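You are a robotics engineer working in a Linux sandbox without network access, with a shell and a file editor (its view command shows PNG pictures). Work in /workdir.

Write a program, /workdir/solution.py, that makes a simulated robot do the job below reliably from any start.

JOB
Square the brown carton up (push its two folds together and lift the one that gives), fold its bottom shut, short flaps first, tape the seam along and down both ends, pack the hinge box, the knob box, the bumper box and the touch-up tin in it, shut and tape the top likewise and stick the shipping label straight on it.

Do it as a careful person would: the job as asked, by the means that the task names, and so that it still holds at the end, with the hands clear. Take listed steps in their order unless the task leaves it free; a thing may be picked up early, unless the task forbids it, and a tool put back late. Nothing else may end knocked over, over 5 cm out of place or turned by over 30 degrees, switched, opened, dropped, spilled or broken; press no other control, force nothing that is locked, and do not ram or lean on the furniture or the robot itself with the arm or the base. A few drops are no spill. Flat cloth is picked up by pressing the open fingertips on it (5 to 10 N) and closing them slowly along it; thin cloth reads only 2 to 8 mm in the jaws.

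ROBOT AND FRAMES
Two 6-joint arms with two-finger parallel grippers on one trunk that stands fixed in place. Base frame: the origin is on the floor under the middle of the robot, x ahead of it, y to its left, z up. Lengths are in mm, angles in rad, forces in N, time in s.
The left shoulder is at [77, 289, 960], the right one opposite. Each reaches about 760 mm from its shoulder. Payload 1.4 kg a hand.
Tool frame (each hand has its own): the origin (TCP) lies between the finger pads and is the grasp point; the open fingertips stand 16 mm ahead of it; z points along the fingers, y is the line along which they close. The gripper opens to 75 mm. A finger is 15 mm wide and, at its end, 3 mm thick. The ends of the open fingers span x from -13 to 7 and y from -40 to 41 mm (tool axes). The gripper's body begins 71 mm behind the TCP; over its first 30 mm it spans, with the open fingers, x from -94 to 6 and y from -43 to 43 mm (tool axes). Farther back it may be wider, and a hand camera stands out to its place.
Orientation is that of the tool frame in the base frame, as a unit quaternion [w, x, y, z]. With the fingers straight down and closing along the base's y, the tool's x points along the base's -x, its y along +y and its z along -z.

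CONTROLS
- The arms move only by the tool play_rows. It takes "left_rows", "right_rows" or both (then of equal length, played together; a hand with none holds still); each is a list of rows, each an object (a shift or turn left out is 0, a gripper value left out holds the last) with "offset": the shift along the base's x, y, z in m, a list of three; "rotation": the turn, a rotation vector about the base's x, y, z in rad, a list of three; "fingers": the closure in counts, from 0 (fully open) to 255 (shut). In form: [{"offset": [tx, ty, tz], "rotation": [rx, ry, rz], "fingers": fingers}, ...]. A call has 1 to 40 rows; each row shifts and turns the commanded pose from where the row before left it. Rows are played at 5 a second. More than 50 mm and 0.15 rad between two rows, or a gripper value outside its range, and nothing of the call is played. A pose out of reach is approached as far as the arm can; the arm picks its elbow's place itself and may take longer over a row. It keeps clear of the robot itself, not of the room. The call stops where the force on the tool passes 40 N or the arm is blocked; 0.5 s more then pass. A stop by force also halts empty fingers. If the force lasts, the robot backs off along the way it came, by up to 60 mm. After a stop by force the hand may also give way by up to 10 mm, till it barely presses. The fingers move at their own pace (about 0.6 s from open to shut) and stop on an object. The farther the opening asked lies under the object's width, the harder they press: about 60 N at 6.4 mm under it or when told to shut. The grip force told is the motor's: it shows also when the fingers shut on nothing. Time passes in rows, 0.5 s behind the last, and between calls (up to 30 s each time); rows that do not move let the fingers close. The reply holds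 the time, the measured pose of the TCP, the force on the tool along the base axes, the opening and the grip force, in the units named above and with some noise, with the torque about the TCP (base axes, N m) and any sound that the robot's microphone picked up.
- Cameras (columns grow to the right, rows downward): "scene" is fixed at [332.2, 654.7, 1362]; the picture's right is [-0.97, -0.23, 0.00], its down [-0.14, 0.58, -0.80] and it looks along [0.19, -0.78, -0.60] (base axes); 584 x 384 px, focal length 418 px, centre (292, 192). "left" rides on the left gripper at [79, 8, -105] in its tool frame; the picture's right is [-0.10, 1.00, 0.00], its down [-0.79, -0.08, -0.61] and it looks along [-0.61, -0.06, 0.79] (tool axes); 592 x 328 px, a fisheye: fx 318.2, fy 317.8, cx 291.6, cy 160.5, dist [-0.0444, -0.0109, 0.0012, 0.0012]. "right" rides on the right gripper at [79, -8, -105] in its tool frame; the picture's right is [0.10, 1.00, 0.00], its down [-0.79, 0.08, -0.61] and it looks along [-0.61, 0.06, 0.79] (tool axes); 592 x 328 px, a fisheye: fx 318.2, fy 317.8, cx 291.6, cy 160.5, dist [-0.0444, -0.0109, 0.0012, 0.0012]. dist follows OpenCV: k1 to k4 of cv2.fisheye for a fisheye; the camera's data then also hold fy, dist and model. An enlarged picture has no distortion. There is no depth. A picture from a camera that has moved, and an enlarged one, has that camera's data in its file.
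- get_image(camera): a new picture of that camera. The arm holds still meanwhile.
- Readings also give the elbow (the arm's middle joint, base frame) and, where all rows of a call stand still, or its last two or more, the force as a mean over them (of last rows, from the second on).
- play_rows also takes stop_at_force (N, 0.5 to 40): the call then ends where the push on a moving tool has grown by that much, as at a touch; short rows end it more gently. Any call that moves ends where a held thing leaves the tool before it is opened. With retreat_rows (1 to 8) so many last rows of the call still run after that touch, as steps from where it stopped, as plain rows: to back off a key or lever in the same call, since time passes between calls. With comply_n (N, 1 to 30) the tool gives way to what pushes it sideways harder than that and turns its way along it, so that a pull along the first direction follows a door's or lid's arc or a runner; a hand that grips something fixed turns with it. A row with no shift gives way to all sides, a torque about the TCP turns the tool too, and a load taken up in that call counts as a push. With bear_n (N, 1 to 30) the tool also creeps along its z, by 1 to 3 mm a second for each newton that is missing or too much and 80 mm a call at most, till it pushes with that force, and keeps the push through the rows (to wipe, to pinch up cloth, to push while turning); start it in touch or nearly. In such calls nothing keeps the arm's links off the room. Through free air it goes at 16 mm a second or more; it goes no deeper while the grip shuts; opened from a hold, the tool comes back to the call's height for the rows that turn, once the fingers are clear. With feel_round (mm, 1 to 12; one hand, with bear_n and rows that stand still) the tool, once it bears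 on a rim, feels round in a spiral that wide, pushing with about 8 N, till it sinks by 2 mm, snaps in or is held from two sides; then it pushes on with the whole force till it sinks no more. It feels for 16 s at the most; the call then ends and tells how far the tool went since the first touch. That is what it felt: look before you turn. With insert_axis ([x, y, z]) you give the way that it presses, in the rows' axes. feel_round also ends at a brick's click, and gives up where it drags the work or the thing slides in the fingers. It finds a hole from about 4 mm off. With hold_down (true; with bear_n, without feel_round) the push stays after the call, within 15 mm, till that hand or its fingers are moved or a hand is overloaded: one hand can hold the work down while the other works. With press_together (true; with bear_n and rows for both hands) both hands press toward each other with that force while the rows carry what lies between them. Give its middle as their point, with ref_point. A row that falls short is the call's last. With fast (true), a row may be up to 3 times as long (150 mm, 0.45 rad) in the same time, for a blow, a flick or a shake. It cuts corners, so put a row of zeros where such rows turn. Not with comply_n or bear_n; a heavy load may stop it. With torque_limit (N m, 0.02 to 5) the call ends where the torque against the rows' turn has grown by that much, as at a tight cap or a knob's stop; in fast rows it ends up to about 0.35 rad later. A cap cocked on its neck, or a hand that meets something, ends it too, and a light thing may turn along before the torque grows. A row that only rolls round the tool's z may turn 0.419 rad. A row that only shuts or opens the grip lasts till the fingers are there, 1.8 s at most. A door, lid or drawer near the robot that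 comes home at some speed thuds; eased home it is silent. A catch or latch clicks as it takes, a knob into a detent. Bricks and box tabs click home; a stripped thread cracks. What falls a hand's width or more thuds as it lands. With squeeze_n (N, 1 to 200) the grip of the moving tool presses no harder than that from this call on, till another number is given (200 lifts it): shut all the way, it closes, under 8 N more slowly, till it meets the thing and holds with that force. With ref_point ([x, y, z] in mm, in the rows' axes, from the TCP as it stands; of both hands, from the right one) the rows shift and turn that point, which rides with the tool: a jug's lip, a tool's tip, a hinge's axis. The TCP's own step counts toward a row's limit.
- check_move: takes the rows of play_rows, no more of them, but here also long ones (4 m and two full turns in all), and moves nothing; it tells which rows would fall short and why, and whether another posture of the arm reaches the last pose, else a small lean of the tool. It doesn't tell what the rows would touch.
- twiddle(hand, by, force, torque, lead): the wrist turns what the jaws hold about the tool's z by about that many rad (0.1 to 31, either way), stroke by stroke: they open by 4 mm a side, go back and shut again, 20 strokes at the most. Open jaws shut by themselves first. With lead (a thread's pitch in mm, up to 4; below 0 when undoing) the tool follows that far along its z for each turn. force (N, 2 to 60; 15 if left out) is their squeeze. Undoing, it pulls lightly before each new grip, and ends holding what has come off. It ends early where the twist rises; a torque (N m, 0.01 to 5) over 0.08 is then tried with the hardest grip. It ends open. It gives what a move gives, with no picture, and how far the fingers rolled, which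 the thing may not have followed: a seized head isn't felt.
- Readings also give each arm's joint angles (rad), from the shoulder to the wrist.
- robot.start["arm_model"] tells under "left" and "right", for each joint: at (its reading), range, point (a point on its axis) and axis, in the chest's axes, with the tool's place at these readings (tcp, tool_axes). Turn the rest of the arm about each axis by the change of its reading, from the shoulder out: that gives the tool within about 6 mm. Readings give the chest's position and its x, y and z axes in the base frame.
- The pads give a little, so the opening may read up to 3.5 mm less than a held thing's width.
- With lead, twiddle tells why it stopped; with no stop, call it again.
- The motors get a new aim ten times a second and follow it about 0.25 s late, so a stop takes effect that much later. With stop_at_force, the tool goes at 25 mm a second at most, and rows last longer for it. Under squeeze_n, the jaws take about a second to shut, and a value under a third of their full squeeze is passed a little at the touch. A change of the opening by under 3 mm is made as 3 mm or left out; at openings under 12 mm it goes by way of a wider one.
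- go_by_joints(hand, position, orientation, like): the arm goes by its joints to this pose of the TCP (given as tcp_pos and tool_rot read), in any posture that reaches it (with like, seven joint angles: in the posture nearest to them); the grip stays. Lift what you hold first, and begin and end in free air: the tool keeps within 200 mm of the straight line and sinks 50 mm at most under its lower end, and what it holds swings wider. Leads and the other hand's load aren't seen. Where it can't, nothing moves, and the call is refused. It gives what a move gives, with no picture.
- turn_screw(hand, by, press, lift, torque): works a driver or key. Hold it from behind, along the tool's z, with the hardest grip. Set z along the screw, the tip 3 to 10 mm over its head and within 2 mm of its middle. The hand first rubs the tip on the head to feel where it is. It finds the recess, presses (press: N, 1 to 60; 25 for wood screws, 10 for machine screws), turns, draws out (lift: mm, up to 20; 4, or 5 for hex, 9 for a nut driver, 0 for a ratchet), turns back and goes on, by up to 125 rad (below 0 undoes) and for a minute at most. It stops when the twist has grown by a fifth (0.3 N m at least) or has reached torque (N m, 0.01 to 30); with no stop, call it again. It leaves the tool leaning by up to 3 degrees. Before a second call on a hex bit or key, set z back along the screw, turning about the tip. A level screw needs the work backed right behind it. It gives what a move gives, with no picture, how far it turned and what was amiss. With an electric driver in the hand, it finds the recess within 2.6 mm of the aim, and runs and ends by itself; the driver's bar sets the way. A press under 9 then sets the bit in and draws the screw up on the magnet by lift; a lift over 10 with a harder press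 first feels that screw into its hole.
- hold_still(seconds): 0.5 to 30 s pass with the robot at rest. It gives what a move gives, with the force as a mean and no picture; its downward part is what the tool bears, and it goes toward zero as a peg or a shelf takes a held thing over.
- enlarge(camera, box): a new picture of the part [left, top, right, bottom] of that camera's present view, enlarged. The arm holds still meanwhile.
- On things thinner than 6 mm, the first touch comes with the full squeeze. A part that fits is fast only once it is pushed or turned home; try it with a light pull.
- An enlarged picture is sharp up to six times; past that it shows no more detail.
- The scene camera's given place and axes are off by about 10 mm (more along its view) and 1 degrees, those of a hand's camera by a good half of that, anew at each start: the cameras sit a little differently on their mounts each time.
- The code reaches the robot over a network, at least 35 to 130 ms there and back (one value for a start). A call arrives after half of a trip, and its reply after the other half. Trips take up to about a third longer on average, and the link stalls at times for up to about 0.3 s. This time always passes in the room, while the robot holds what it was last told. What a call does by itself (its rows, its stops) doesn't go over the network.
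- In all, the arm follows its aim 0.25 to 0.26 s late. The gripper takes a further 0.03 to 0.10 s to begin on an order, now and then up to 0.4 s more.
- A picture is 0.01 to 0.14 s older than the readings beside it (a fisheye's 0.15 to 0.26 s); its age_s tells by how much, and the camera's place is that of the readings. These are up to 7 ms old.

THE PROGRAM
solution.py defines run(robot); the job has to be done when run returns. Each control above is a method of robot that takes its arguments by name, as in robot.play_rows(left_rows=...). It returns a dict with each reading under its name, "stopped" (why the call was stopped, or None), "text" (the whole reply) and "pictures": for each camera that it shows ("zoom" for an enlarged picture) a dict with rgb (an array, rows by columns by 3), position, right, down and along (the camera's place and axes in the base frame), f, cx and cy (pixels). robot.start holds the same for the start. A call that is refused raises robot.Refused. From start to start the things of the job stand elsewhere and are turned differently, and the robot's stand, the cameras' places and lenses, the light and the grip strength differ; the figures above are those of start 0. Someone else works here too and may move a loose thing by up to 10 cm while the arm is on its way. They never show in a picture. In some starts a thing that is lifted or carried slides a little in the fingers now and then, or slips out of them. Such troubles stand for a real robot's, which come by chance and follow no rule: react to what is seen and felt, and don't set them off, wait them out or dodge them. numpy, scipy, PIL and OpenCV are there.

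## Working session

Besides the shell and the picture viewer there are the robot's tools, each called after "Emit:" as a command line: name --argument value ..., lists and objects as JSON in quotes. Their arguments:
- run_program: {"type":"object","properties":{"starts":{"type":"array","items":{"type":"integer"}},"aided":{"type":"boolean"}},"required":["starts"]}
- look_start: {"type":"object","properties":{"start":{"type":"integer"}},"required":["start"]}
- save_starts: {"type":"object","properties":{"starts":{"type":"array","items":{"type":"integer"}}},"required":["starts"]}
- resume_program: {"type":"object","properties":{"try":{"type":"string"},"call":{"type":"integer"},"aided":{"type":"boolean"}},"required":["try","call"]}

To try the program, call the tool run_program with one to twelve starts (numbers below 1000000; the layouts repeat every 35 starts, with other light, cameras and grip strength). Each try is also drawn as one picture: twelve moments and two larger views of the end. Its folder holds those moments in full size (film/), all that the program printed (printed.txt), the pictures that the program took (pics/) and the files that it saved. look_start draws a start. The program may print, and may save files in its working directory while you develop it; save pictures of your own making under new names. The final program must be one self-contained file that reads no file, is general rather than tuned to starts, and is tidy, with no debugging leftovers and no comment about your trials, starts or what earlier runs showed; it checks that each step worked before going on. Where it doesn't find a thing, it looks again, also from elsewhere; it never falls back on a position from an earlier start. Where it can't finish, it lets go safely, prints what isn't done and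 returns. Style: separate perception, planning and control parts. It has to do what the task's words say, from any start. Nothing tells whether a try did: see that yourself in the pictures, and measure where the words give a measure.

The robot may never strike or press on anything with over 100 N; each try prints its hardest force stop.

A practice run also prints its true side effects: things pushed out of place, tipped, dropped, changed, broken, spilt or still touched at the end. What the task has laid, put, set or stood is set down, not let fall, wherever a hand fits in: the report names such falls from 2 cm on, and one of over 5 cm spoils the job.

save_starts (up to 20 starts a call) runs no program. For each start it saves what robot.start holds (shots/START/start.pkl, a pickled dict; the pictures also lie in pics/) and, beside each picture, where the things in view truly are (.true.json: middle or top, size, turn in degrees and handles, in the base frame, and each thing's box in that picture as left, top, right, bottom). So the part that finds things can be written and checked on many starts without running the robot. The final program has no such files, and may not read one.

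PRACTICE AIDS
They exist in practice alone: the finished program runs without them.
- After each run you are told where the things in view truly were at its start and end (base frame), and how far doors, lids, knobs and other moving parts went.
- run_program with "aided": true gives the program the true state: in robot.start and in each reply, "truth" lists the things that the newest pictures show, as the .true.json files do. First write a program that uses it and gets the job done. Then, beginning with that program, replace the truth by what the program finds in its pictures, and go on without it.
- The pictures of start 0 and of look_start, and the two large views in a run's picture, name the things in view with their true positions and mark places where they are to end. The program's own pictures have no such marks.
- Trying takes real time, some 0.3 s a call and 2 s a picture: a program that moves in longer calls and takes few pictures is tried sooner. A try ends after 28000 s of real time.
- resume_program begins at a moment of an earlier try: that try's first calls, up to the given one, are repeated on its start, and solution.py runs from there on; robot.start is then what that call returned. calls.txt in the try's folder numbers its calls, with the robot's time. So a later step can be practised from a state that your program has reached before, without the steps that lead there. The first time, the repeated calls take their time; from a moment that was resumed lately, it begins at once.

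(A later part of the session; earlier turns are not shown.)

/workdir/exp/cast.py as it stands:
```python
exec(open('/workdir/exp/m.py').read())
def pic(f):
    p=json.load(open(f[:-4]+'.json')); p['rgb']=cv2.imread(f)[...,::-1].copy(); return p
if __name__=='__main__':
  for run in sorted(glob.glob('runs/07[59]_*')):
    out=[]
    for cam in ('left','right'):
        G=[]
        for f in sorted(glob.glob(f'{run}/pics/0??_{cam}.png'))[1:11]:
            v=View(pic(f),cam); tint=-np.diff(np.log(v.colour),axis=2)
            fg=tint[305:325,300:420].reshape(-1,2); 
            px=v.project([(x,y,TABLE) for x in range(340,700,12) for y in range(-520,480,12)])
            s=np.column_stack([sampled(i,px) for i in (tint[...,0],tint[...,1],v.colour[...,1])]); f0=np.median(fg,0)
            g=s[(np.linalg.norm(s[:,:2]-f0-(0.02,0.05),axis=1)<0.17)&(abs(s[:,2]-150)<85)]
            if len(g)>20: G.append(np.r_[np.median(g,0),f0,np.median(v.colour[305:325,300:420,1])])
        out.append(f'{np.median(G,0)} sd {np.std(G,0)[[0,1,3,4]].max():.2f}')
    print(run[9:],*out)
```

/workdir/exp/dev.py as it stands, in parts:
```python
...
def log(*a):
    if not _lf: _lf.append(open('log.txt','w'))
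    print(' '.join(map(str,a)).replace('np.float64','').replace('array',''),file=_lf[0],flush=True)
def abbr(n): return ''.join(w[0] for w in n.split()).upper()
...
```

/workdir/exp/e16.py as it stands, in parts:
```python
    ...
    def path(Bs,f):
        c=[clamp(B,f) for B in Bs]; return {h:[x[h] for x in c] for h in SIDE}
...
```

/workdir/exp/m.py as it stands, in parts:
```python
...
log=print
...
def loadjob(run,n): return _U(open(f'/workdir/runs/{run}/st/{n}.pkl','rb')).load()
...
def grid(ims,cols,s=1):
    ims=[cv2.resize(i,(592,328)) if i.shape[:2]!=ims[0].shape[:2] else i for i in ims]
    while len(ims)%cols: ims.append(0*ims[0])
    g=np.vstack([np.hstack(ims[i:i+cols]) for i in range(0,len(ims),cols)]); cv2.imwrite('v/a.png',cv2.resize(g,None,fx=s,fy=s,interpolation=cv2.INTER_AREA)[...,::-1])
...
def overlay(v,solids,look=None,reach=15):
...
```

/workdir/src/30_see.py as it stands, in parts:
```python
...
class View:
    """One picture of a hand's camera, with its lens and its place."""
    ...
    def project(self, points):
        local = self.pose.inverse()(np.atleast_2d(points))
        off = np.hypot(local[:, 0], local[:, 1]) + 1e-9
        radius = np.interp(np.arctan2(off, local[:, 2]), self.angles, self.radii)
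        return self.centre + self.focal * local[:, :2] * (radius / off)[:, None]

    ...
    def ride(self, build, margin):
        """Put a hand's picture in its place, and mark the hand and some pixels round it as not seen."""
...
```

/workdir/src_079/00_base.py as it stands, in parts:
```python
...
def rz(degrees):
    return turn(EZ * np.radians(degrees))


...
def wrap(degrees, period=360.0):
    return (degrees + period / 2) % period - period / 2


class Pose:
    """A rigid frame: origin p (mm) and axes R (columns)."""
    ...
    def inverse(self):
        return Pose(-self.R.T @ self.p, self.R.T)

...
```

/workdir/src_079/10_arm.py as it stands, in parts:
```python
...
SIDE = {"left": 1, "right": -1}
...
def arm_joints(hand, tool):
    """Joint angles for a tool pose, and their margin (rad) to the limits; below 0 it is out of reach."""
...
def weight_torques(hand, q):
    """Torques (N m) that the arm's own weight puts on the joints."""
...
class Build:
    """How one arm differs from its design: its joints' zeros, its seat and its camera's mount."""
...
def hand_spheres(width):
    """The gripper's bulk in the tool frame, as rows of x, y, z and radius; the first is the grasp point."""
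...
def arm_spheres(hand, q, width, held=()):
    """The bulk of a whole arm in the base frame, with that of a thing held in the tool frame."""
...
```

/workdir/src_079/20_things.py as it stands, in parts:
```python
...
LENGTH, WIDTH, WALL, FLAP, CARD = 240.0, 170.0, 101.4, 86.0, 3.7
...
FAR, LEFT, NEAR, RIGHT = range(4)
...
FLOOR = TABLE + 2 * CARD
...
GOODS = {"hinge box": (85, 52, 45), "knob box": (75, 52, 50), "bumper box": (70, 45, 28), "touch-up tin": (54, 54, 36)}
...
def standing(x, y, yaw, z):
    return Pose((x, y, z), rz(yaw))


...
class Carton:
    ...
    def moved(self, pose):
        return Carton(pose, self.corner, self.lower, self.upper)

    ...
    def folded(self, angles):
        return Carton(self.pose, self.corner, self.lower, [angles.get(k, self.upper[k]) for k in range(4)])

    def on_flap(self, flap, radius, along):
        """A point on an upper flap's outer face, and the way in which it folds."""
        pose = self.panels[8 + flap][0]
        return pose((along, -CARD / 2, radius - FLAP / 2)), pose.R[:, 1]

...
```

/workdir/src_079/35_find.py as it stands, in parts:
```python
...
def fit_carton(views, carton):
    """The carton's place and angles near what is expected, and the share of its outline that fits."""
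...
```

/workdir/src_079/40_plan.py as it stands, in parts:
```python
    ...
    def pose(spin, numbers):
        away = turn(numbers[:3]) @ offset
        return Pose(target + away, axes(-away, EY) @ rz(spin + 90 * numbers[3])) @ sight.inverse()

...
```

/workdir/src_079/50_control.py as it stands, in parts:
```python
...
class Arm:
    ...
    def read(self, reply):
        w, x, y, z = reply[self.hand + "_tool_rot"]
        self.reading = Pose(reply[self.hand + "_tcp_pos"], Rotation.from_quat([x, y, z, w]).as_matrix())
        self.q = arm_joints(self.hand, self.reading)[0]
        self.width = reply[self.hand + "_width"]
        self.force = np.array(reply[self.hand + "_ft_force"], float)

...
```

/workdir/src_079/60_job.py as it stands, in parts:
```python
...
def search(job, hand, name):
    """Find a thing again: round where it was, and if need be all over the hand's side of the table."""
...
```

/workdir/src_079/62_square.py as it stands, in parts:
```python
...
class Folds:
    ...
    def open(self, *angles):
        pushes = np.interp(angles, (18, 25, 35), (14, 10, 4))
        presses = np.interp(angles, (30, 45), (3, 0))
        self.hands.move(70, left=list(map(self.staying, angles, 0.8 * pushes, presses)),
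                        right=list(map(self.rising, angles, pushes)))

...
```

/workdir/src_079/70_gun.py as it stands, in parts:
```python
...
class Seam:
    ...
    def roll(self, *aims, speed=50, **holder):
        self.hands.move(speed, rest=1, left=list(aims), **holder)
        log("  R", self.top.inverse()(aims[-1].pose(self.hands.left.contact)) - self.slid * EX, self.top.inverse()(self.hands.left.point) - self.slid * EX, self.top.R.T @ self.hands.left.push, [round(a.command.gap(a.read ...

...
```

```bash
cd /workdir && sed -n '/^def hand_spheres/,/^def /p' src/10_arm.py; cat > /tmp/a.py <<'E'
exec(open('/workdir/exp/m.py').read())
import re
for run in [r[5:] for r in sorted(glob.glob('runs/074_*')+glob.glob('runs/081_*'))]:
    n=0; out=[]; L=open(f'runs/{run}/log.txt').read().splitlines()
    for i,l in enumerate(L):
        if l[:1]=='#': n=int(l[1:].split()[0])
        if l.startswith('  LEAN'): lean=l
        if l.startswith('  FOLD {1'):
            job,T=loadjob(run,n); H=job.hands
            sp=[arm_spheres(h,arm_joints(h,H[h].command)[0],0) for h in SIDE]
            d=cdist(sp[0][:,:3],sp[1][:,:3])-sp[0][:,3:]-sp[1][:,3]; k=len(hand_spheres(0)); far=[np.linalg.norm(s[:,:3]-H[h].command.p,axis=1)>60 for s,h in zip(sp,SIDE)]
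            a,b=np.unravel_index(d.argmin(),d.shape)
            print(run,n,round(d.min()),H.left.command.inverse()(sp[0][a,:3]).round(),H.right.command.inverse()(sp[1][b,:3]).round(),'MEET' if 'meet' in L[i+1] else '',lean[6:].split(']')[0][:70])
E
python3 /tmp/a.py; grep -A12 -m1 "meet the other" runs/074_start99/log.txt | cut -c1-180;  grep -B4 -A2 -m1 "meet the other" runs/063_start8/log.txt | cut -c1-200
```

```text
def hand_spheres(width):
    """The gripper's bulk in the tool frame, as rows of x, y, z and radius; the first is the grasp point."""
    parts = [[(0, 0, 0, 0), (90, 0, -118, 21)], spheres_along((-44, 0, -112), (-44, 0, -170), 33, 3),
             spheres_along((0, 0, -125), (70, 0, -122), 8, 5)]
    for side in (-1, 1):
        y = side * width / 2
        parts += [spheres_along((-1, y, 9), (-9, y + side * 6, -62), (7, 15), 5),
                  spheres_along((-14, y, -10), (-68, y + side * 6, -66), (8, 15), 5),
                  spheres_along((-10, side * 28, -86), (-78, side * 28, -86), 18, 4),
                  [(-44 + side * 34, 0, -86, 18)]]
    return np.vstack(parts)


def arm_spheres(hand, q, width, held=()):
074_start101 286 71 [-108.  -29. -166.] [-108.   29. -166.]   [ 0.3 -0.9  1.1  4.2 -4.3 -0.9  0.1  0.5  0.7 -1.8 -4.5 11.2
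074_start101 664 66 [ -88.  -55. -166.] [ -94.    6. -166.]   [-0.4 -0.2 -0.6 10.7 -0.  -4.5  1.8  1.  -0.3 -1.5 -6.5  0.4
074_start70 269 71 [-109.  -27. -166.] [-105.   35. -166.]   [-0.3  0.4  4.1  3.7 -3.8 -3.1  0.  -3.1  0.1 -2.9 -4.5  1.2
074_start70 703 79 [ -88.  -54. -166.] [-114.    8. -166.]   [-0.1 -0.4  0.1  3.3 -0.7  0.1  0.6 -1.8 -2.7 -2.8 -4.7 -0.4
074_start71 250 87 [-110.  -23. -166.] [-102.   40. -166.]   [-0.5 -2.1  0.2  3.4 -4.  -3.8 -0.7 -1.   0.2 -3.9 -4.6  0.4
074_start71 674 89 [ -91.  -52. -166.] [-113.   12. -166.]   [-0.4 -0.9  3.   4.8 -2.  -2.1  0.7 -2.   0.5 -3.4 -5.8  0.4
074_start72 247 87 [-107.  -30. -166.] [-102.   39. -166.]   [-2.4 -0.6 -0.1  4.3 -4.3  0.   0.7 -0.7  0.4 -3.4 -3.4  1.8
074_start72 645 65 [ -84.  -58. -166.] [-114.    7. -166.]   [ 4.1 -3.   1.4 11.2 -0.5 -4.2  0.5 -0.5 -0.6 -1.7 -6.   1. 
074_start85 232 83 [-110.  -23. -166.] [-105.   34. -166.]   [-2.9 -0.  -2.6  3.3 -3.9 -2.8  0.3  3.2 -1.4 -3.5 -3.3  1.5
074_start85 610 90 [ -85.  -57. -166.] [-114.    0. -166.]   [ 0.6  1.3  0.9  5.9 -2.   1.9  0.6 -0.8  0.9 -0.3 -5.8  2.9
074_start88 302 81 [-109.  -26. -166.] [-107.   32. -166.]   [ 0.2 -1.   4.   2.7 -4.2 -2.  -0.6 -1.7  1.  -3.6 -4.  -2.1
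074_start88 681 62 [ -87.  -56. -166.] [ -94.    1. -166.]   [ 2.4 -1.2  1.1  9.2 -1.6 -0.4  0.3 -0.8 -0.9 -3.4 -6.   1. 
074_start91 361 83 [-106.  -33. -166.] [-106.   34. -166.]   [-2.1 -0.4  0.7  4.1 -4.3  2.  -0.4  0.4 -0.9 -3.2 -4.8  3.1
074_start91 751 88 [ -89.  -54. -166.] [ -94.    2. -166.]   [ 5.9  0.1 -6.6  4.3 -3.4 -3.1 -2.7  1.2 -0.5 -1.9 -5.1  3.4
074_start94 297 78 [-111.  -21. -166.] [-106.   32. -166.]   [ 0.6 -1.1 -3.5  3.7 -5.3  0.1 -4.   5.  -0.  -3.2 -4.9  2. 
074_start94 665 77 [ -91.  -52. -166.] [-114.    1. -166.]   [ 2.3  0.1 -1.9  5.5 -2.9  0.6 -0.1  1.6  1.  -2.  -5.2  0.8
074_start95 305 73 [-108.  -28. -166.] [-105.   35. -166.]   [ 0.1 -0.3  0.1  3.5 -4.6 -0.6 -1.1 -0.4 -1.1 -3.2 -4.6  1.3
074_start95 842 71 [ -89.  -53. -166.] [-114.    6. -166.]   [ 1.  -0.2 -0.1  3.7 -0.3 -0.7  0.9  0.   1.5 -1.5 -5.1  0.8
074_start96 214 85 [ -99.  -44. -166.] [-108.   28. -166.]   [  1.6   2.    1.2   3.3 -11.6   1.4   0.6   1.8  -2.2  -3.5  -4.4  -
074_start96 764 97 [ -82.  -59. -166.] [ -84.    2. -166.]   [ 1.9 -0.1  1.4  2.8 -3.1 -1.8  1.2  3.6 -0.1 -1.5 -4.9 -1. 
074_start98 251 89 [-108.  -28. -166.] [-111.   21. -166.]   [-0.7 -1.8 -1.   3.9 -5.4  0.2  0.7 -0.8  2.3 -1.6 -6.5  8.2
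074_start98 677 81 [ -91.  -52. -166.] [-114.   -1. -166.]   [ 1.3  1.1 -0.4  5.1 -3.5 -0.4  0.6 -1.8 -0.8 -1.5 -5.4  3. 
074_start99 304 68 [-105.  -34. -166.] [-108.   28. -166.] MEET  [-0.8 -1.6 -4.   3.6 -4.7 -1.  -2.4 -1.3 -0.1 -3.1 -4.4  5. 
074_start99 337 72 [-105.  -34. -166.] [-108.   29. -166.]   [ 0.2 -1.5  0.7  3.4 -4.3 -1.9  1.3 -0.1  0.1 -3.3 -3.9  2.9
074_start99 962 83 [ -84.  -58. -166.] [ -94.    1. -166.]   [ 2.2 -2.1 -0.6  4.3  0.6  0.9  1.5  0.4 -1.1 -0.7 -5.1  2.1
081_start148 172 68 [-108.  -28. -166.] [-107.   31. -166.]   [ 1.1 -1.5 -0.2  4.  -3.9 -3.1  1.4 -1.8 -0.3 -2.9 -4.5  2.8
  TEXT 306 left hand out of reach, approached as far as the arm can: row 2 (row 2: the arm would meet the other arm; short by 9.0 mm and 0.035 rad)
FAIL an arm was held up on its way 8 ['fold_flaps', 'fold_short_flaps', 'fold_pair', 'move']
  TEXT 309 left hand out of reach, approached as far as the arm can: row 2 (row 2: the arm would meet the other arm; short by 8.0 mm and 0.035 rad)
FAIL an arm was held up on its way 7 ['let_go', 'back_off', 'move', 'play']
  TEXT 311 left hand out of reach, approached as far as the arm can: row 2 (row 2: the arm would meet the other arm; short by 11.0 mm and 0.052 rad)
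FAIL an arm was held up on its way 7 ['let_go', 'back_off', 'move', 'play']
#313 t619.0 l aim [342.2  72.3 949. ] err [-1.6  0.7 -2.9] [ 0.4  0.5 -0.5] P [ 0.1 -0.1  0.3] w 0.0 g 17
#314 t621.1 r aim [370.4 -76.5 932.7] err [-1.8  0.4 -2.8] [-0.2  0.3 -0.2] P [-0.1 -0.2 -0. ] w 0.0 g 4
#315 t624.0 r aim [ 304.5 -316.9 1032.9] err [-1.5 -0.4 -1.6] [-0.1  0.5 -0.5] P [ 0.2  0.1 -0.2] w 75.1 g 1
#318 t627.2 r aim [ 304.5 -316.9 1032.9] err [0.2 0.7 0.2] [ 0.1 -0.  -0. ] P [ 0.1 -0.1 -0.7] w 75.1 g 8
#319 t630.9 l aim [ 201.8  496.  1035.6] err [-0.9 -3.  -2.1] [-0.5  0.4  0.4] P [0.  0.3 0.2] w 75.1 g 3
#322 t634.2 l aim [ 201.8  496.  1035.6] err [ 0.5 -0.5 -1.4] [-0.6  0.3  0. ] P [-0.1  0.1  0.1] w 75.1 g 10
#323 t639.5 l aim [373.5 108.5 976.2] err [ 1.   0.1 -1.8] [0.2 0.5 0.3] P [-0.3  0.1  0.5] w 75.1 g 10
  R [-130.6    3.1  -10.2] [6.  4.9 4.5] 60
#601 t1072.9 l aim [300.9 -48.5 842.2] err [ 5.2  7.1 -6.6] [ 1.4 -0.   0.3] P [-2.2  3.5  3.9] w 21.8
#601 t1072.9 r aim [449.8  44.9 845.1] err [-2.4  2.   1.8] [1.1 0.3 1.1] P [  0.2  -1.  -14.1] w 75.1
  R [-127.6    3.2   -9.5] [0.  4.1 3.9] 51
  TEXT 602 left hand out of reach, approached as far as the arm can: row 1 (row 1: the arm would meet the other arm; short by 10.0 mm and 0.017 rad)
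ERROR  line 1338, in roll
    self.hands.move(speed, rest=1, left=list(aims), **holder)
```

```bash
cd /workdir && cat > exp/rv.py <<'E'
__name__='x'; exec(open('/workdir/exp/cast.py').read())
def rview(job,run,n,width=75):
    f=glob.glob(f'runs/{run}/pics/{n:03d}_*.png')[0]; cam=f.split('_')[-1][:-4]; v=View(pic(f),cam)
    tool=v.pose@Build(cam).mount.inverse(); q=arm_joints(cam,tool)[0]
    v.posture=(q,weight_torques(cam,q)); v.width=width; v.blockers=np.zeros((0,4)); v.ride(job.hands[cam].build,6); v.n=n; return v
E
cat > /tmp/a.py <<'E'
exec(open('/workdir/exp/rv.py').read())
job,T=loadjob('081_start145',220); ref,T=loadjob('074_start101',664); c=ref.carton
print(c.pose.p,c.pose.yaw,c.upper,c.lower)
c=c.moved(standing(430,25,c.pose.yaw,c.pose.p[2]))
run='079_start145'; vs=[rview(job,run,n) for n in (728,732)]
for i in range(2): c,s=fit_carton(vs,c)
c=c.folded({LEFT:94,RIGHT:94}); ims=[]
for ns in ((749,752),(759,762),(779,782)):
    vs=[rview(job,run,n) for n in ns]; f,s=fit_carton(vs,c); ims+=[overlay(v,f.solids) for v in vs]
grid(ims[:4],2,1.1)
E
python3 /tmp/a.py; sed -n '/^class Carton/,/^def /p' src/20_things.py; sed -n '/^def match/,/^def /p' src/35_find.py; ls runs/079_start148/pics/*.png | tail -14 | sed 's,.*/,,' | tr '\n' ' '
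```

```text
class Carton:
    """The carton's pose and the angles (degrees) of its corners and of the flaps at its lower and upper end."""

    def __init__(self, pose, corner=90.0, lower=(0, 0, 0, 0), upper=(0, 0, 0, 0)):
        self.pose, self.corner, self.lower, self.upper = pose, corner, vec(*lower), vec(*upper)

    def panels(self):
        return carton_panels(self.pose, self.corner, self.lower, self.upper)

    def solids(self):
        return np.array([block(*panel) for panel in self.panels])

    @property
    def hull(self):
        """The box round the whole carton."""
        solids = self.moved(Pose()).solids
        spans = np.abs(solids[:, 1:]).sum(1)
        low, high = (solids[:, 0] - spans).min(0), (solids[:, 0] + spans).max(0)
        return self.pose @ Pose((low + high) / 2), high - low

    def moved(self, pose):
        return Carton(pose, self.corner, self.lower, self.upper)

    def nudged(self, x, y, yaw):
        return self.moved(Pose(self.pose.p + (x, y, 0), rz(yaw) @ self.pose.R))

    def righted(self):
        """The same carton; if it stands on its head, with its frame turned over."""
        if self.pose.R[2, 2] > -0.5:
            return self
        order = [NEAR, LEFT, FAR, RIGHT]
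        return Carton(self.pose @ Pose(R=rx(180)), 180 - self.corner, self.upper[order], self.lower[order])

    def folded(self, angles):
        return Carton(self.pose, self.corner, self.lower, [angles.get(k, self.upper[k]) for k in range(4)])

    def on_flap(self, flap, radius, along):
        """A point on an upper flap's outer face, and the way in which it folds."""
        pose = self.panels[8 + flap][0]
        return pose((along, -CARD / 2, radius - FLAP / 2)), pose.R[:, 1]

    def flap_angle(self, flap, point):
        """The angle at which an upper flap touches a point."""
        _, inward, up = self.folded({flap: 0}).panels[8 + flap][0].inverse()(point) + EZ * FLAP / 2
        return np.degrees(np.arctan2(inward, up))


def lying_carton(x, y, yaw, corner=FLAT):
def match(views, look, solids, guess, spread, reach=15):
    """Fit the numbers that give a thing's solids to its outlines; with their uncertainty and the share that fits."""
    rays = [view.outline(look, solids(guess), reach, 4) @ view.pose.R.T for view in views]
    origins, rays = np.repeat([view.pose.p for view in views], list(map(len, rays)), axis=0), np.vstack(rays)
    numbers, doubt = fit(lambda x: ray_gaps(origins, rays, solids(x)), guess, spread, np.geomspace(2 * reach, 1.5, 9))
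    return numbers, doubt, (np.abs(ray_gaps(origins, rays, solids(numbers))) < 3).sum() / (len(rays) + 10)


def refine(views, look, pose):
141_left.png 143_right.png 172_left.png 176_right.png 180_left.png 182_right.png 195_left.png 198_right.png 203_left.png 205_right.png 241_left.png 244_right.png 249_left.png 251_right.png Traceback (most recent call last):
  File "/tmp/a.py", line 2, in <module>
    job,T=loadjob('081_start145',220); ref,T=loadjob('074_start101',664); c=ref.carton
          ~~~~~~~^^^^^^^^^^^^^^^^^^^^
  File "<string>", line 18, in loadjob
FileNotFoundError: [Errno 2] No such file or directory: '/workdir/runs/081_start145/st/220.pkl'
```

View /workdir/v/a.png

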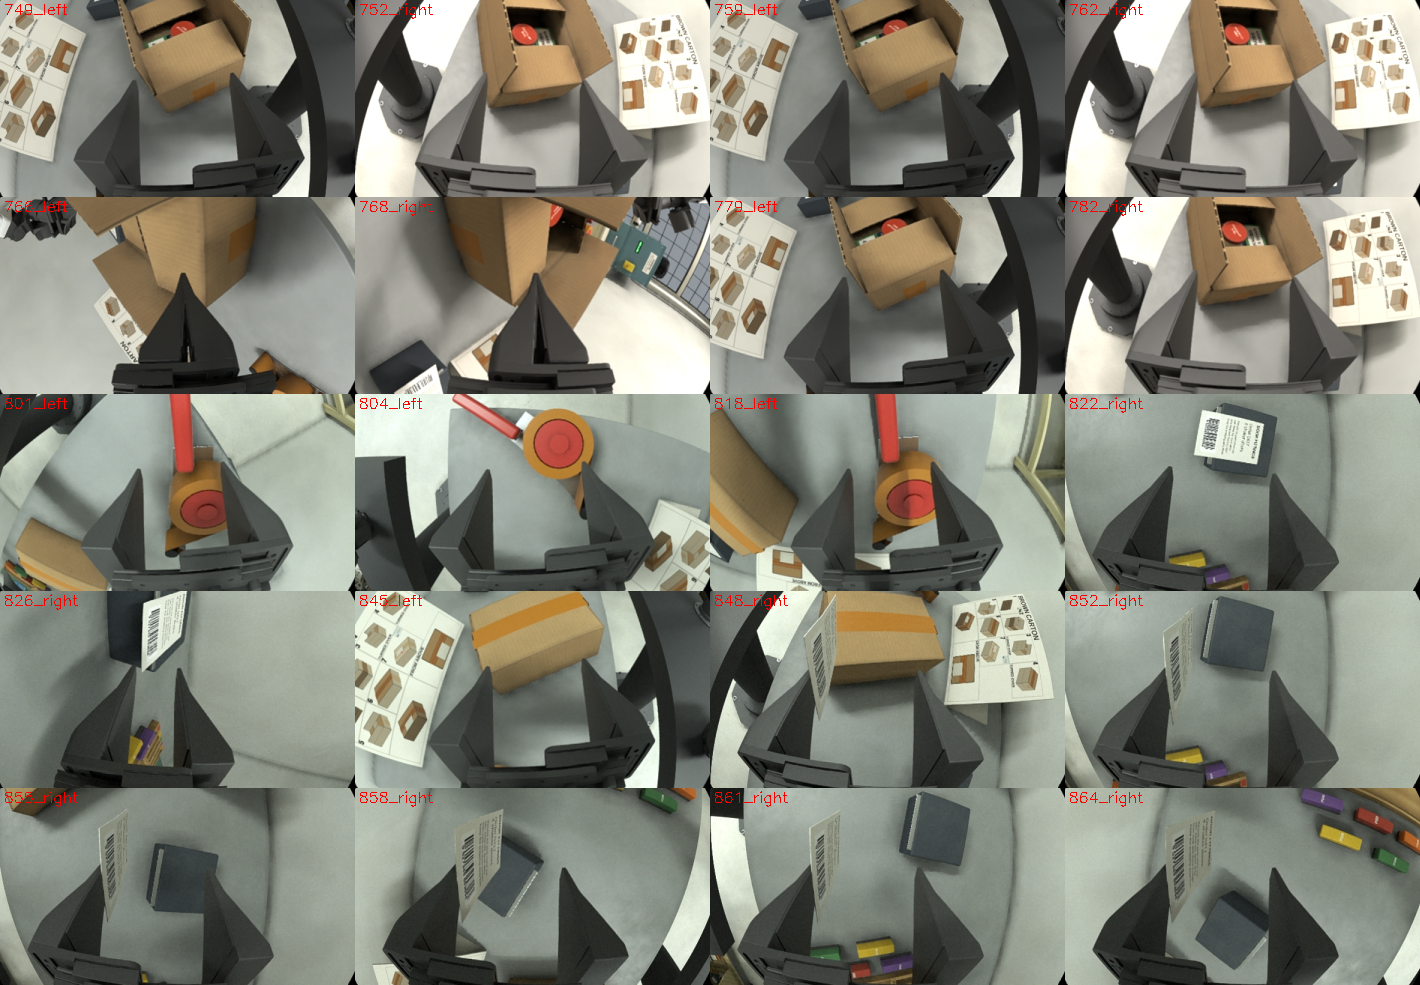

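```bash
cd /workdir && cat >> exp/rv.py <<'E'
import os
def nearjob(run,n):
    while not os.path.exists(f'runs/{run}/st/{n}.pkl'): n-=1
    return loadjob(run,n)
E
sed -i 's/loadjob/nearjob/g' /tmp/a.py && python3 /tmp/a.py | sed 's/np.float64//g' | cut -c1-200; grep -h -A14 "FOLD {1" runs/07[04]*/log.txt runs/081*/log.txt | grep -A1 "^#.* r aim" | grep " FC " | sed 's/.*\] [0-9.]* \[/[/' | awk '{gsub(/[][]/," "); printf "%d/%d ", $2,$4}'; echo; grep -h "FOLD {1" runs/0[67]*/log.txt | tail -70 | awk '{gsub(/[(){},]/," "); printf "%d/%d ", $3,$5}'; echo;  grep -h "FOLD {0" runs/0[67]*/log.txt | tail -60 | awk '{gsub(/[(){},]/," "); printf "%d/%d ", $3,$5}'
```

```text
[414.08  30.11 792.55] 115.27324869544253 [ 3.38  2.35 -0.76  0.77] [94.93 91.73 92.85 90.73]
   FC [ -7.2    2.46  -0.11  -0.     1.02  -3.29  -1.13 -10.61] [0.61 0.88 0.37 0.1  0.54 5.53 0.86 2.47] [(0.77), (0.78), (0.79)] 88.7963751940894 [ 4.4  -0.94 -1.88 -9.84]
   FC [ 0.07  0.27 -0.01 -0.    0.11 -0.51 -0.12 -1.8 ] [0.61 0.86 0.37 0.1  0.53 2.47 0.86 3.79] [(0.79), (0.79), (0.71)] 88.79435854963398 [  4.51  -1.45  -2.   -11.65]
   FC [ 0.24  1.16 -0.49  0.01 -0.98  0.    0.34  0.49] [ 0.66  1.19  0.36  0.1   0.5  10.    1.12  9.93] [(0.75), (0.75), (0.64)] 88.80410048490957 [ 3.53 94.   -1.66 94.49]
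   FC [ 0.28  2.66  0.31  0.02  0.23  0.   -0.16  0.06] [ 0.65  0.91  0.38  0.1   0.56 10.    1.19  9.83] [(0.77), (0.75), (0.76)] 88.81062019499875 [ 4.74 94.   -2.16 94.06]
   FC [ 0.81 -0.95 -0.59  0.   -1.26  0.    0.21  0.29] [ 0.62  1.19  0.36  0.1   0.49 10.    0.89  9.98] [(0.75), (0.76), (0.6)] 88.7958476046199 [ 3.25 94.   -1.79 94.29]
94/93 93/93 94/96 102/92 96/88 94/93 93/95 94/92 93/92 94/90 93/93 91/89 94/92 93/94 92/93 88/94 93/91 94/94 94/92 94/94 92/92 91/91 94/94 94/93 93/93 94/90 90/94 93/96 92/94 98/96 93/93 94/95 88/94 90/94 98/100 96/92 94/94 94/90 94/93 
158/156 158/154 156/155 156/157 158/152 156/158 154/152 156/157 160/157 154/152 156/155 156/157 157/154 159/154 157/155 156/154 159/159 158/153 156/146 157/154 155/158 159/154 155/153 157/149 156/154 152/148 157/154 155/154 154/156 147/155 155/153 159/155 157/153 160/158 154/153 153/152 159/156 154/152 156/157 156/151 150/156 155/157 153/157 158/158 155/157 156/153 146/158 152/152 156/158 157/153 156/157 156/156 158/150 158/155 157/159 156/145 
```

View /workdir/v/a.png

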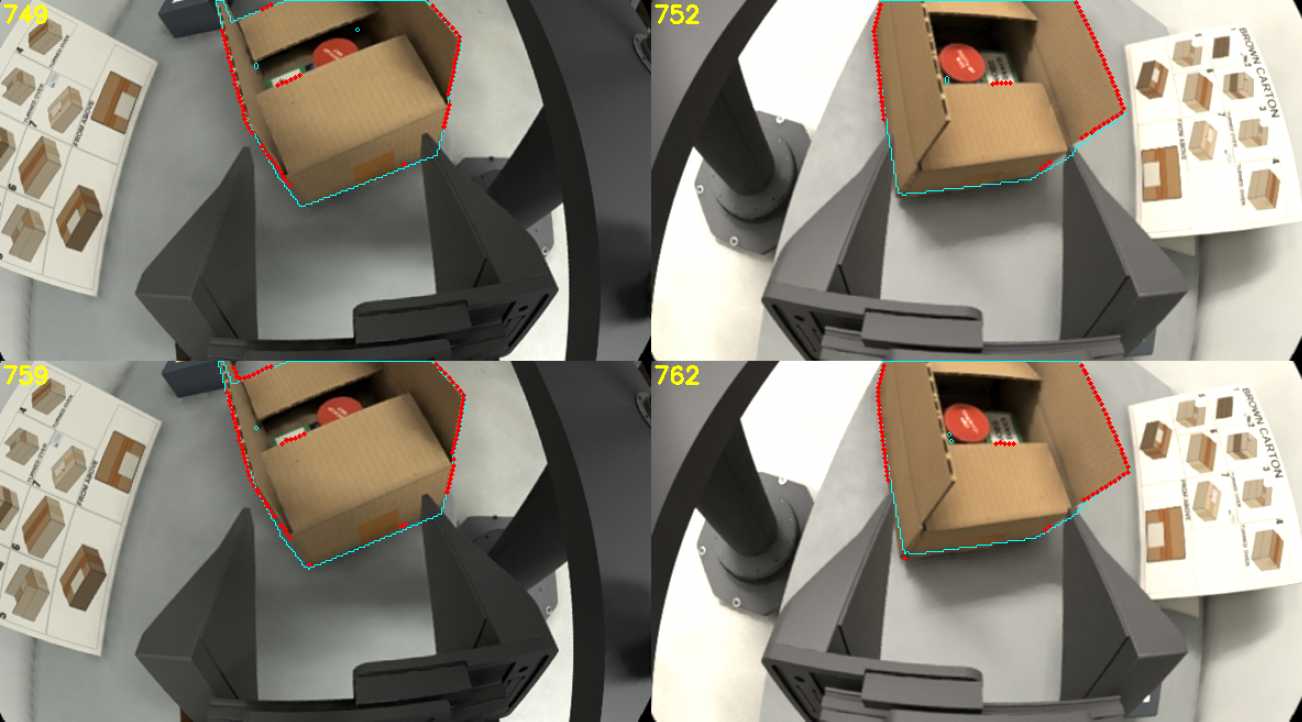

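```bash
cd /workdir; sed -n 1,16p src/20_things.py; cat > /tmp/b.py <<'E'
exec(open('/tmp/a.py').read().split('for ns in')[0]); log=lambda *a:0
def line(im,v,P,col):
    P=np.array(P,float)
    for a,b in zip(P,np.roll(P,-1,0)): cv2.polylines(im,[(v.project(np.linspace(a,b,8))*2).astype(np.int32)],False,col,1)
for ns in ((749,752),(725,728)):
    vs=[rview(job,run,n) for n in ns]; f=fit_carton(vs,c)[0] if ns[0]==749 else c
    for v in vs:
        im=cv2.resize(v.rgb,None,fx=2,fy=2)
        if ns[0]==749:
          for ang,col in ((70,(255,0,0)),(85,(0,255,0)),(100,(0,255,255))):
            for k in (LEFT,RIGHT):
                g=f.folded({k:ang}); line(im,v,[g.on_flap(k,FLAP,a)[0] for a in (-80,80)],col)
        else:
            for y,z in ((-59,50),(59,50),(0,45)): line(im,v,[(*f.pose((x,y+d,0))[:2],FLOOR+z) for x,d in ((-40,-22),(40,-22),(40,22),(-40,22))],(0,255,255))
        ims.append(im[:400,300:1000])
grid(ims,2,1)
E
python3 /tmp/b.py >/dev/null; sed -n '/^def inside/,$p' src/75_goods.py
```

```text
# ----------------------------------------------------------------------------
# Models of the things
# ----------------------------------------------------------------------------

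TABLE = 740.0
LENGTH, WIDTH, WALL, FLAP, CARD = 240.0, 170.0, 101.4, 86.0, 3.7
SLOT = 3.5
FLAT = 2.1
FAR, LEFT, NEAR, RIGHT = range(4)
END, FLANK, LID = LENGTH / 2 + CARD, WIDTH / 2 + CARD, (WALL + CARD) / 2
ON_FLAPS, ON_WALL, ON_BOTTOM = TABLE + WALL / 2 + FLAP, TABLE + FLANK, TABLE + LID
FLOOR = TABLE + 2 * CARD
ROLL, ROLLER, ROLLER_RADIUS = vec(37.5, 9.3, 1.7), vec(141, -50, 0), 12.0
LEAFLET, LEAFLET_LEAN, CLUTTER_HEIGHT = (100, 420, 297), 27.0, 45.0
LABEL, FEEDER = (114, 76, 0.5), (118, 120, 75)
GOODS = {"hinge box": (85, 52, 45), "knob box": (75, 52, 50), "bumper box": (70, 45, 28), "touch-up tin": (54, 54, 36)}
def inside(job, across, height, along=0):
    """The right tool's pose in or above the open carton; it leans so that the wrist passes the flaps."""
    carton = job.carton.pose
    point = np.r_[carton((along, across, 0))[:2], height]
    high = turn(cross(unit((point - SHOULDER) * (1, 1, 0)), EZ) * np.interp(height, (850, 980), (0, 0.27)))
    low = np.interp(height, (768, 782), (1, 0)) * np.degrees((40 - across) / (HAND + TIP))
    return at_tip(point, high @ carton.R @ rx(-low) @ rz(180) @ DOWN)


def reach_in(job, across, hanging=0):
    """Take the right hand down between the flaps, with what hangs some mm below its fingertips."""
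    job.travel("right", inside(job, across, RIM + 22 + hanging))
    job.hands.move(110, right=[inside(job, across, height) for height in (910, 860)])
    job.hands.settle("right", within=2)


def draw_out(job):
    job.hands.move(140, right=[inside(job, 0, height) for height in (850, 910, RIM + 30)])


def shove_good(job, name, behind, above, place):
    """Come down behind a good on the carton's floor, and push it to its place by a long wall."""
    hands, size = job.hands, GOODS[name]
    side, low = np.sign(place), max(FLOOR + size[2] - BITE, 763)
    hands.move(70, right=[Aim(inside(job, behind, above), fingers=0)] * 2 + [inside(job, behind, low)])
    hands.settle("right", within=2.5)
    hands.move(40, rest=1, right=inside(job, place - side * (size[1] / 2 + 4.5), low))
    hands.move(70, right=inside(job, 12 * side, low + 15))


def shove_fallen_good(job, name, place):
    """Push a good that has fallen into the carton out of the next one's way."""
    job.rest("left")
    job.hands.right.prepare((0, 0, TIP), 0)
    reach_in(job, 0, 10)
    shove_good(job, name, 5 - 28 * np.sign(place), 835, place)
    draw_out(job)


def stow_good(job, name, across, support, nudge):
    """Set a good down in the carton, and push it on toward a long wall."""
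    hands, size, planner = job.hands, GOODS[name], GoodsPlanner(job, name)
    grips = next(planner.grips(planner.pose, planner.now), None)
    if grips is None:
        raise Failure(f"there is no room to grip the {name}")
    take_good(job, name, *grips)
    reach_in(job, np.clip(across, -15, 15), size[2] - BITE)
    leave_good(job, name, inside(job, across, support + size[2] - BITE), 7)
    job.packed.append(name)
    above = support + size[2] + 12
    hands.move(70, right=inside(job, across, above))
    if nudge:
        shove_good(job, name, across - np.sign(nudge) * (size[1] / 2 + 15), above, nudge)
    draw_out(job)


def pack_good(job, name, across, support, nudge=0):
    """Put a good into the carton, at a distance from its middle line and on a support at some height."""
    if name in job.things and (np.abs(job.carton.pose.inverse()(job.things[name].p)[:2]) < (END, FLANK)).all():
        del job.things[name]
        job.packed.append(name)
        if nudge:
            shove_fallen_good(job, name, nudge)
    if name not in job.packed:
        turn_to(job, "pack", PACK_YAW, 1.5)
        job.reserved = job.carton.panels
        gather_goods(job, [name])
        stow_good(job, name, across, support, nudge)
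    if not shows_inside(job.look_at("right", job.carton.pose.p, (0, -20, 330)), LOOKS[name], job.carton):
        raise Failure(f"the {name} is not to be seen in the carton")
```

View /workdir/v/a.png

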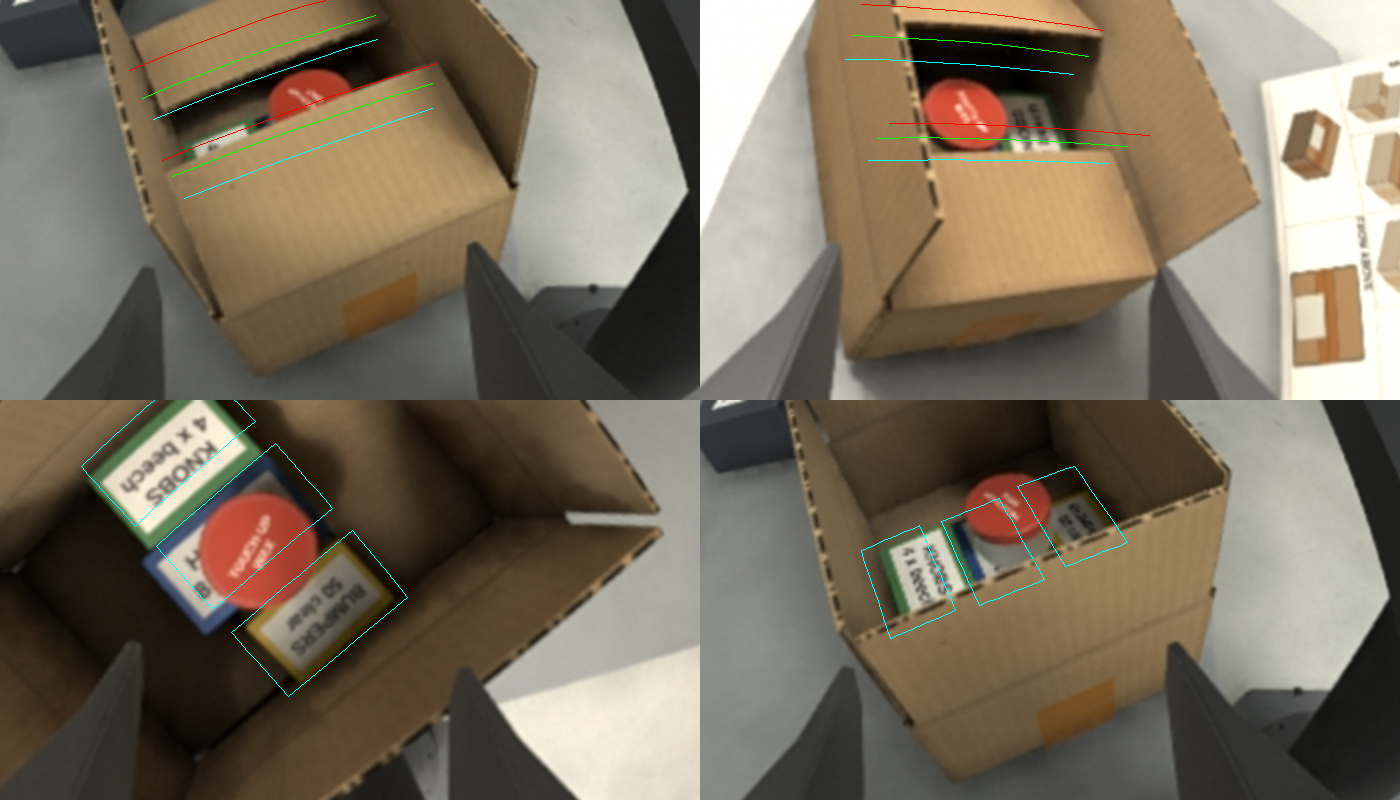

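```bash
cd /workdir && sed -n '/^def shows_inside/,/^def /p' src/35_find.py; sed -n '/^class Look/,/^BULK/p' src/20_things.py; sed -n '1,/^def inside/p' src/75_goods.py; sed -n '/    def blots/,/^def /p' src/30_see.py; cat > /tmp/a.py <<'E'
exec(open('/workdir/exp/rv.py').read()); log=lambda *a:0
import re
for run in [r[5:] for r in sorted(glob.glob('runs/06[78]_*')+glob.glob('runs/07[0-7]_*')) if glob.glob(r+'/log.txt')]:
    m=re.search(r"pack_good \['touch.*at call (\d+)",open(f'runs/{run}/log.txt').read())
    if not m: continue
    job,T=nearjob(run,int(m[1])); 
    if 'inside' not in T: continue
    t=T['inside']; C=Pose(t['top'],rz(job.carton.pose.yaw+wrap(t['yaw']-job.carton.pose.yaw,180)))
    print(run,*[C.inverse()(T[n]['centre'])[:2].round(0) for n in GOODS],C.inverse()(job.carton.pose.p)[:2].round(0))
E
python3 /tmp/a.py
```

```text
def shows_inside(view, look, carton):
    """Whether a thing's colours show within the open carton's walls."""
    rays = view.rays(np.argwhere(view.mask(*look.colours))[:, ::-1]) @ view.pose.R.T
    log("  IN", look.colours, (ray_gaps(view.pose.p, rays, [block(carton.pose, (LENGTH, WIDTH, WALL))]) < 0).sum())
    return (ray_gaps(view.pose.p, rays, [block(carton.pose, (LENGTH, WIDTH, WALL))]) < 0).sum() > 120


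def guess_flat_carton(views):
class Look:
    """How a thing shows in pictures: its colours, what it is seen against, and its solids.

    Its frame lies at a height, and it looks the same again after a turn by the period (degrees).
    """

    def __init__(self, colours, backdrop, solids=(), height=TABLE, period=180):
        self.colours, self.backdrop, self.solids, self.height, self.period = colours, backdrop, solids, height, period

    def at(self, pose):
        return [np.vstack([pose(solid[0]), solid[1:] @ pose.R.T]) for solid in self.solids]


LOOKS = {name: Look([colour], ["grey", "card"], [block(Pose(), GOODS[name])], TABLE + GOODS[name][2] / 2)
         for name, colour in (("hinge box", "blue"), ("knob box", "green"), ("bumper box", "yellow"))}
LOOKS["touch-up tin"] = Look(["red"], ["grey", "card", "blue"], [drum(Pose((0, 0, 13.5)), 27, 9)], TABLE + 18, 10)
LOOKS["carton"] = Look(["card"], ["plain"])
LOOKS["label"] = Look(["white"], ["table", "dark", "card", "tape"], [block(Pose(), LABEL)], TABLE + FEEDER[2])
LOOKS["tape gun"] = Look(["tape", "red"], ["grey"], height=TABLE + 29, period=360,
                         solids=[drum(Pose(ROLL), 53, 47), block(Pose((-87.6, -17, 0.7)), (128, 20, 27))])

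# The boxes that a thing takes up, in its own frame.
BULK = {name: [(Pose(), size)] for name, size in GOODS.items()}
GOOD_WEIGHT, RIM = 1.0, ON_BOTTOM + WALL / 2 + FLAP


def take_good(job, name, grip, hold):
    """Grip a good and lift it a little."""
    hands, arm = job.hands, job.hands.right
    size, back = GOODS[name], Pose(-52 * EZ)
    arm.prepare((0, 0, TIP), min(75, size[1] + 20))
    pose = approach(job, "right", name, grip @ back)
    hands.move(70, right=pose @ grip @ Pose(-28 * EZ))
    hands.settle("right", within=2)
    hands.move(50, right=pose @ grip)
    hands.settle("right")
    if arm.pose.gap(arm.aim.pose)[0] < 8:
        hands.grip(35, right=0)
    if abs(arm.width - size[1]) > 6:
        hands.grip(right=arm.opening)
        hands.move(80, right=[arm.pose, arm.pose @ back])
        search(job, "right", name)
        raise Failure(f"the {name} was missed")
    job.borrowed["right"] = name, job.things.pop(name), hold
    arm.hold(hold.inverse(), box_spheres(size), GOOD_WEIGHT)
    hands.move(80, right=(pose @ grip).shifted(30 * EZ))


def leave_good(job, name, tool, spare):
    """Set the held good down from just above its place and open the fingers by some mm."""
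    hands, arm = job.hands, job.hands.right
    for height, leeway in ((30, 12), (52, 14), (52, 20)):
        hands.move(80, right=tool.shifted(height * EZ))
        hands.settle("right", within=2)
        hands.move(35, right=[tool, Aim(tool, -(GOOD_WEIGHT + 0.5) * EZ)])
        if arm.pose.p[2] - tool.p[2] < leeway:
            break
    else:
        raise Failure(f"something is in the way of the {name}")
    arm.opening = GOODS[name][1] + spare
    hands.grip(right=arm.opening)
    arm.release()
    arm.aim = Aim(tool)


def lay_good(job, name, spot, hold):
    """Set the held good down on the table and leave it."""
    job.travel("right", (spot @ hold).shifted(30 * EZ))
    leave_good(job, name, spot @ hold, 16)
    job.things[name] = spot
    job.hands.move(90, right=spot @ hold @ Pose(-52 * EZ))


def relocate_good(job, name, grip, hold, spot):
    take_good(job, name, grip, hold)
    lay_good(job, name, spot, hold)
    job.things[name] = refine([job.look("right")], LOOKS[name], spot)[0] or search(job, "right", name)


def drag_good(job, name, opening, touch, goal):
    """Draw a good over the table with the fingertips pressed on its top."""
    hands = job.hands
    hands.right.prepare(PAD, opening)
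    pose = approach(job, "right", name, (touch @ Pose(-25 * EZ)).shifted(18 * EZ))
    hands.move(60, right=(pose @ touch).shifted(10 * EZ))
    hands.settle("right", within=2.5)
    hands.move(45, rest=1,
               right=[pose @ touch] + drawn([pose.blend(goal, share) @ touch for share in (0, 0.2, 0.6, 1)], 4, 2.4))
    hands.move(60, right=[(goal @ touch).shifted(15 * EZ), (goal @ touch @ Pose(-25 * EZ)).shifted(22 * EZ)])
    job.things[name] = goal
    search(job, "right", name)


def gather_goods(job, names=GOODS):
    """Bring the goods out of the carton's way and within easy reach."""
    job.rest("left")
    for _ in range(14):
        move = next(useful_moves(job, names), None)
        if move is None:
            return
        name, kind, plan = move
        log("  MOVE", name, kind, job.things[name].p, round(job.things[name].yaw), plan[2].p, round(plan[2].yaw))
        (relocate_good if kind == "relocation" else drag_good)(job, name, *plan)
        log("  GOT", job.things[name].p, round(job.things[name].yaw))
    raise Failure("the goods do not stay where they are put")


def clear_table(job):
    """Move those goods that stand where the carton is to go."""
    gather_goods(job, [name for name in GOODS if GoodsPlanner(job, name).gap(job.things[name], job.reserved) <= 0])


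def inside(job, across, height, along=0):
    def blots(self, colours):
        """The blots of some colours; but for those of card, they are filled out over any print."""
        if "card" in colours:
            return cv2.morphologyEx(self.mask(*colours).astype(np.uint8), cv2.MORPH_OPEN, np.ones((3, 3)))
        filled = np.zeros_like(self.hidden)
        for colour in colours:
            mask = cv2.morphologyEx(self.mask(colour).astype(np.uint8), cv2.MORPH_CLOSE, np.ones((3, 3)))
            for contour in cv2.findContours(mask, cv2.RETR_EXTERNAL, cv2.CHAIN_APPROX_NONE)[0]:
                if len(contour) > 20:
                    cv2.fillConvexPoly(filled, cv2.convexHull(contour), 1)
        return filled

    def patch(self, colours, solids, reach):
        """The blots that lie mostly within some mm of the solids."""
        mask = self.blots(colours)
        count, labels = cv2.connectedComponents(mask)
        rows, columns = (index[::7] for index in np.nonzero(mask))
        near = ray_gaps(self.pose.p, self.rays(np.column_stack([columns, rows])) @ self.pose.R.T, solids) < reach
        return (np.bincount(labels[rows, columns], near - 0.5, count) > 0)[labels]

    def outline(self, look, solids, reach, spacing):
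        """Rays, in the camera's axes, along the border of a thing where it stands clear against its backdrop."""
        soft = cv2.GaussianBlur(self.patch(look.colours, solids, reach).astype(np.float32), (0, 0), 1.5)
        contours, _ = cv2.findContours((soft > 0.5).astype(np.uint8), cv2.RETR_LIST, cv2.CHAIN_APPROX_NONE)
        points = np.vstack([c[::spacing, 0] for c in contours if len(c) > 25] + [np.zeros((0, 2))])
        outward = np.column_stack([sampled(soft, points - step) - sampled(soft, points + step) for step in np.eye(2)])
        outward /= np.linalg.norm(outward, axis=1, keepdims=True) + 1e-9
        own, backdrop = self.mask(*look.colours), self.mask(*look.backdrop)
        clear = np.min([sampled(mask, points + k * outward)
                        for mask, k in ((own, -1.5), (backdrop, 3.5), (backdrop, 5))], 0)
        depths = np.array([sampled(self.depth, points + k * outward) for k in range(-2, 5)])
        share = np.clip((depths[:6] - depths[6]) / np.maximum(depths[0] - depths[6], 0.01), 0, 1)
        shift = np.where(depths[0] - depths[6] > 0.14, share.sum(0) - 2.5, 0.5)
        return self.rays((points + shift[:, None] * outward)[clear > 0.5])


def sampled(image, pixels):
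068_start10 [1. 3.] [  0. -50.] [ 0. 62.] [2. 6.] [ 1. -2.]
068_start12 [1. 3.] [  4. -55.] [ 5. 56.] [-1.  4.] [-6. -8.]
068_start17 [0. 3.] [  1. -59.] [-2. 62.] [-1.  0.] [0. 3.]
068_start8 [-0.  2.] [  1. -60.] [-4. 61.] [-1.  5.] [ 6. -3.]
070_start39 [3. 3.] [  3. -58.] [ 4. 62.] [5. 6.] [-2.  2.]
070_start49 [-6.  3.] [ -3. -49.] [-6. 62.] [-10.   4.] [-6.  8.]
070_start52 [-5.  1.] [  1. -52.] [-3. 63.] [0. 9.] [0. 2.]
070_start55 [-1.  1.] [ -7. -52.] [-5. 62.] [-2.  4.] [-1.  2.]
070_start67 [-0.  1.] [  3. -51.] [ 1. 62.] [-0.  2.] [-2. -6.]
074_start101 [2. 4.] [ -1. -49.] [ 2. 56.] [-0.  7.] [ 4. -2.]
074_start70 [-2.  3.] [ -3. -57.] [-4. 59.] [-3.  3.] [-5. -5.]
074_start71 [-3.  4.] [  2. -49.] [ 4. 60.] [-1.  7.] [0. 4.]
074_start72 [-3.  4.] [  0. -49.] [-4. 63.] [-1.  5.] [-4. -8.]
074_start85 [4. 2.] [  0. -59.] [ 5. 62.] [ 0. 12.] [ 1. -0.]
074_start88 [-3.  3.] [ -2. -56.] [-4. 61.] [-4. 10.] [5. 5.]
074_start91 [-2.  3.] [ -6. -58.] [-5. 58.] [-8.  6.] [-1. -2.]
074_start94 [-0.  2.] [ -3. -57.] [-5. 59.] [-8.  8.] [ 1. 10.]
074_start95 [ 3. -1.] [ -2. -54.] [-1. 57.] [-2.  2.] [-2. -1.]
074_start96 [-6. -1.] [ -5. -53.] [-5. 56.] [-8.  2.] [-1. -0.]
074_start98 [0. 1.] [  1. -52.] [-1. 54.] [-3.  5.] [-4. -3.]
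074_start99 [-1.  3.] [ -0. -51.] [ 1. 60.] [-3.  8.] [ 2. 11.]
```

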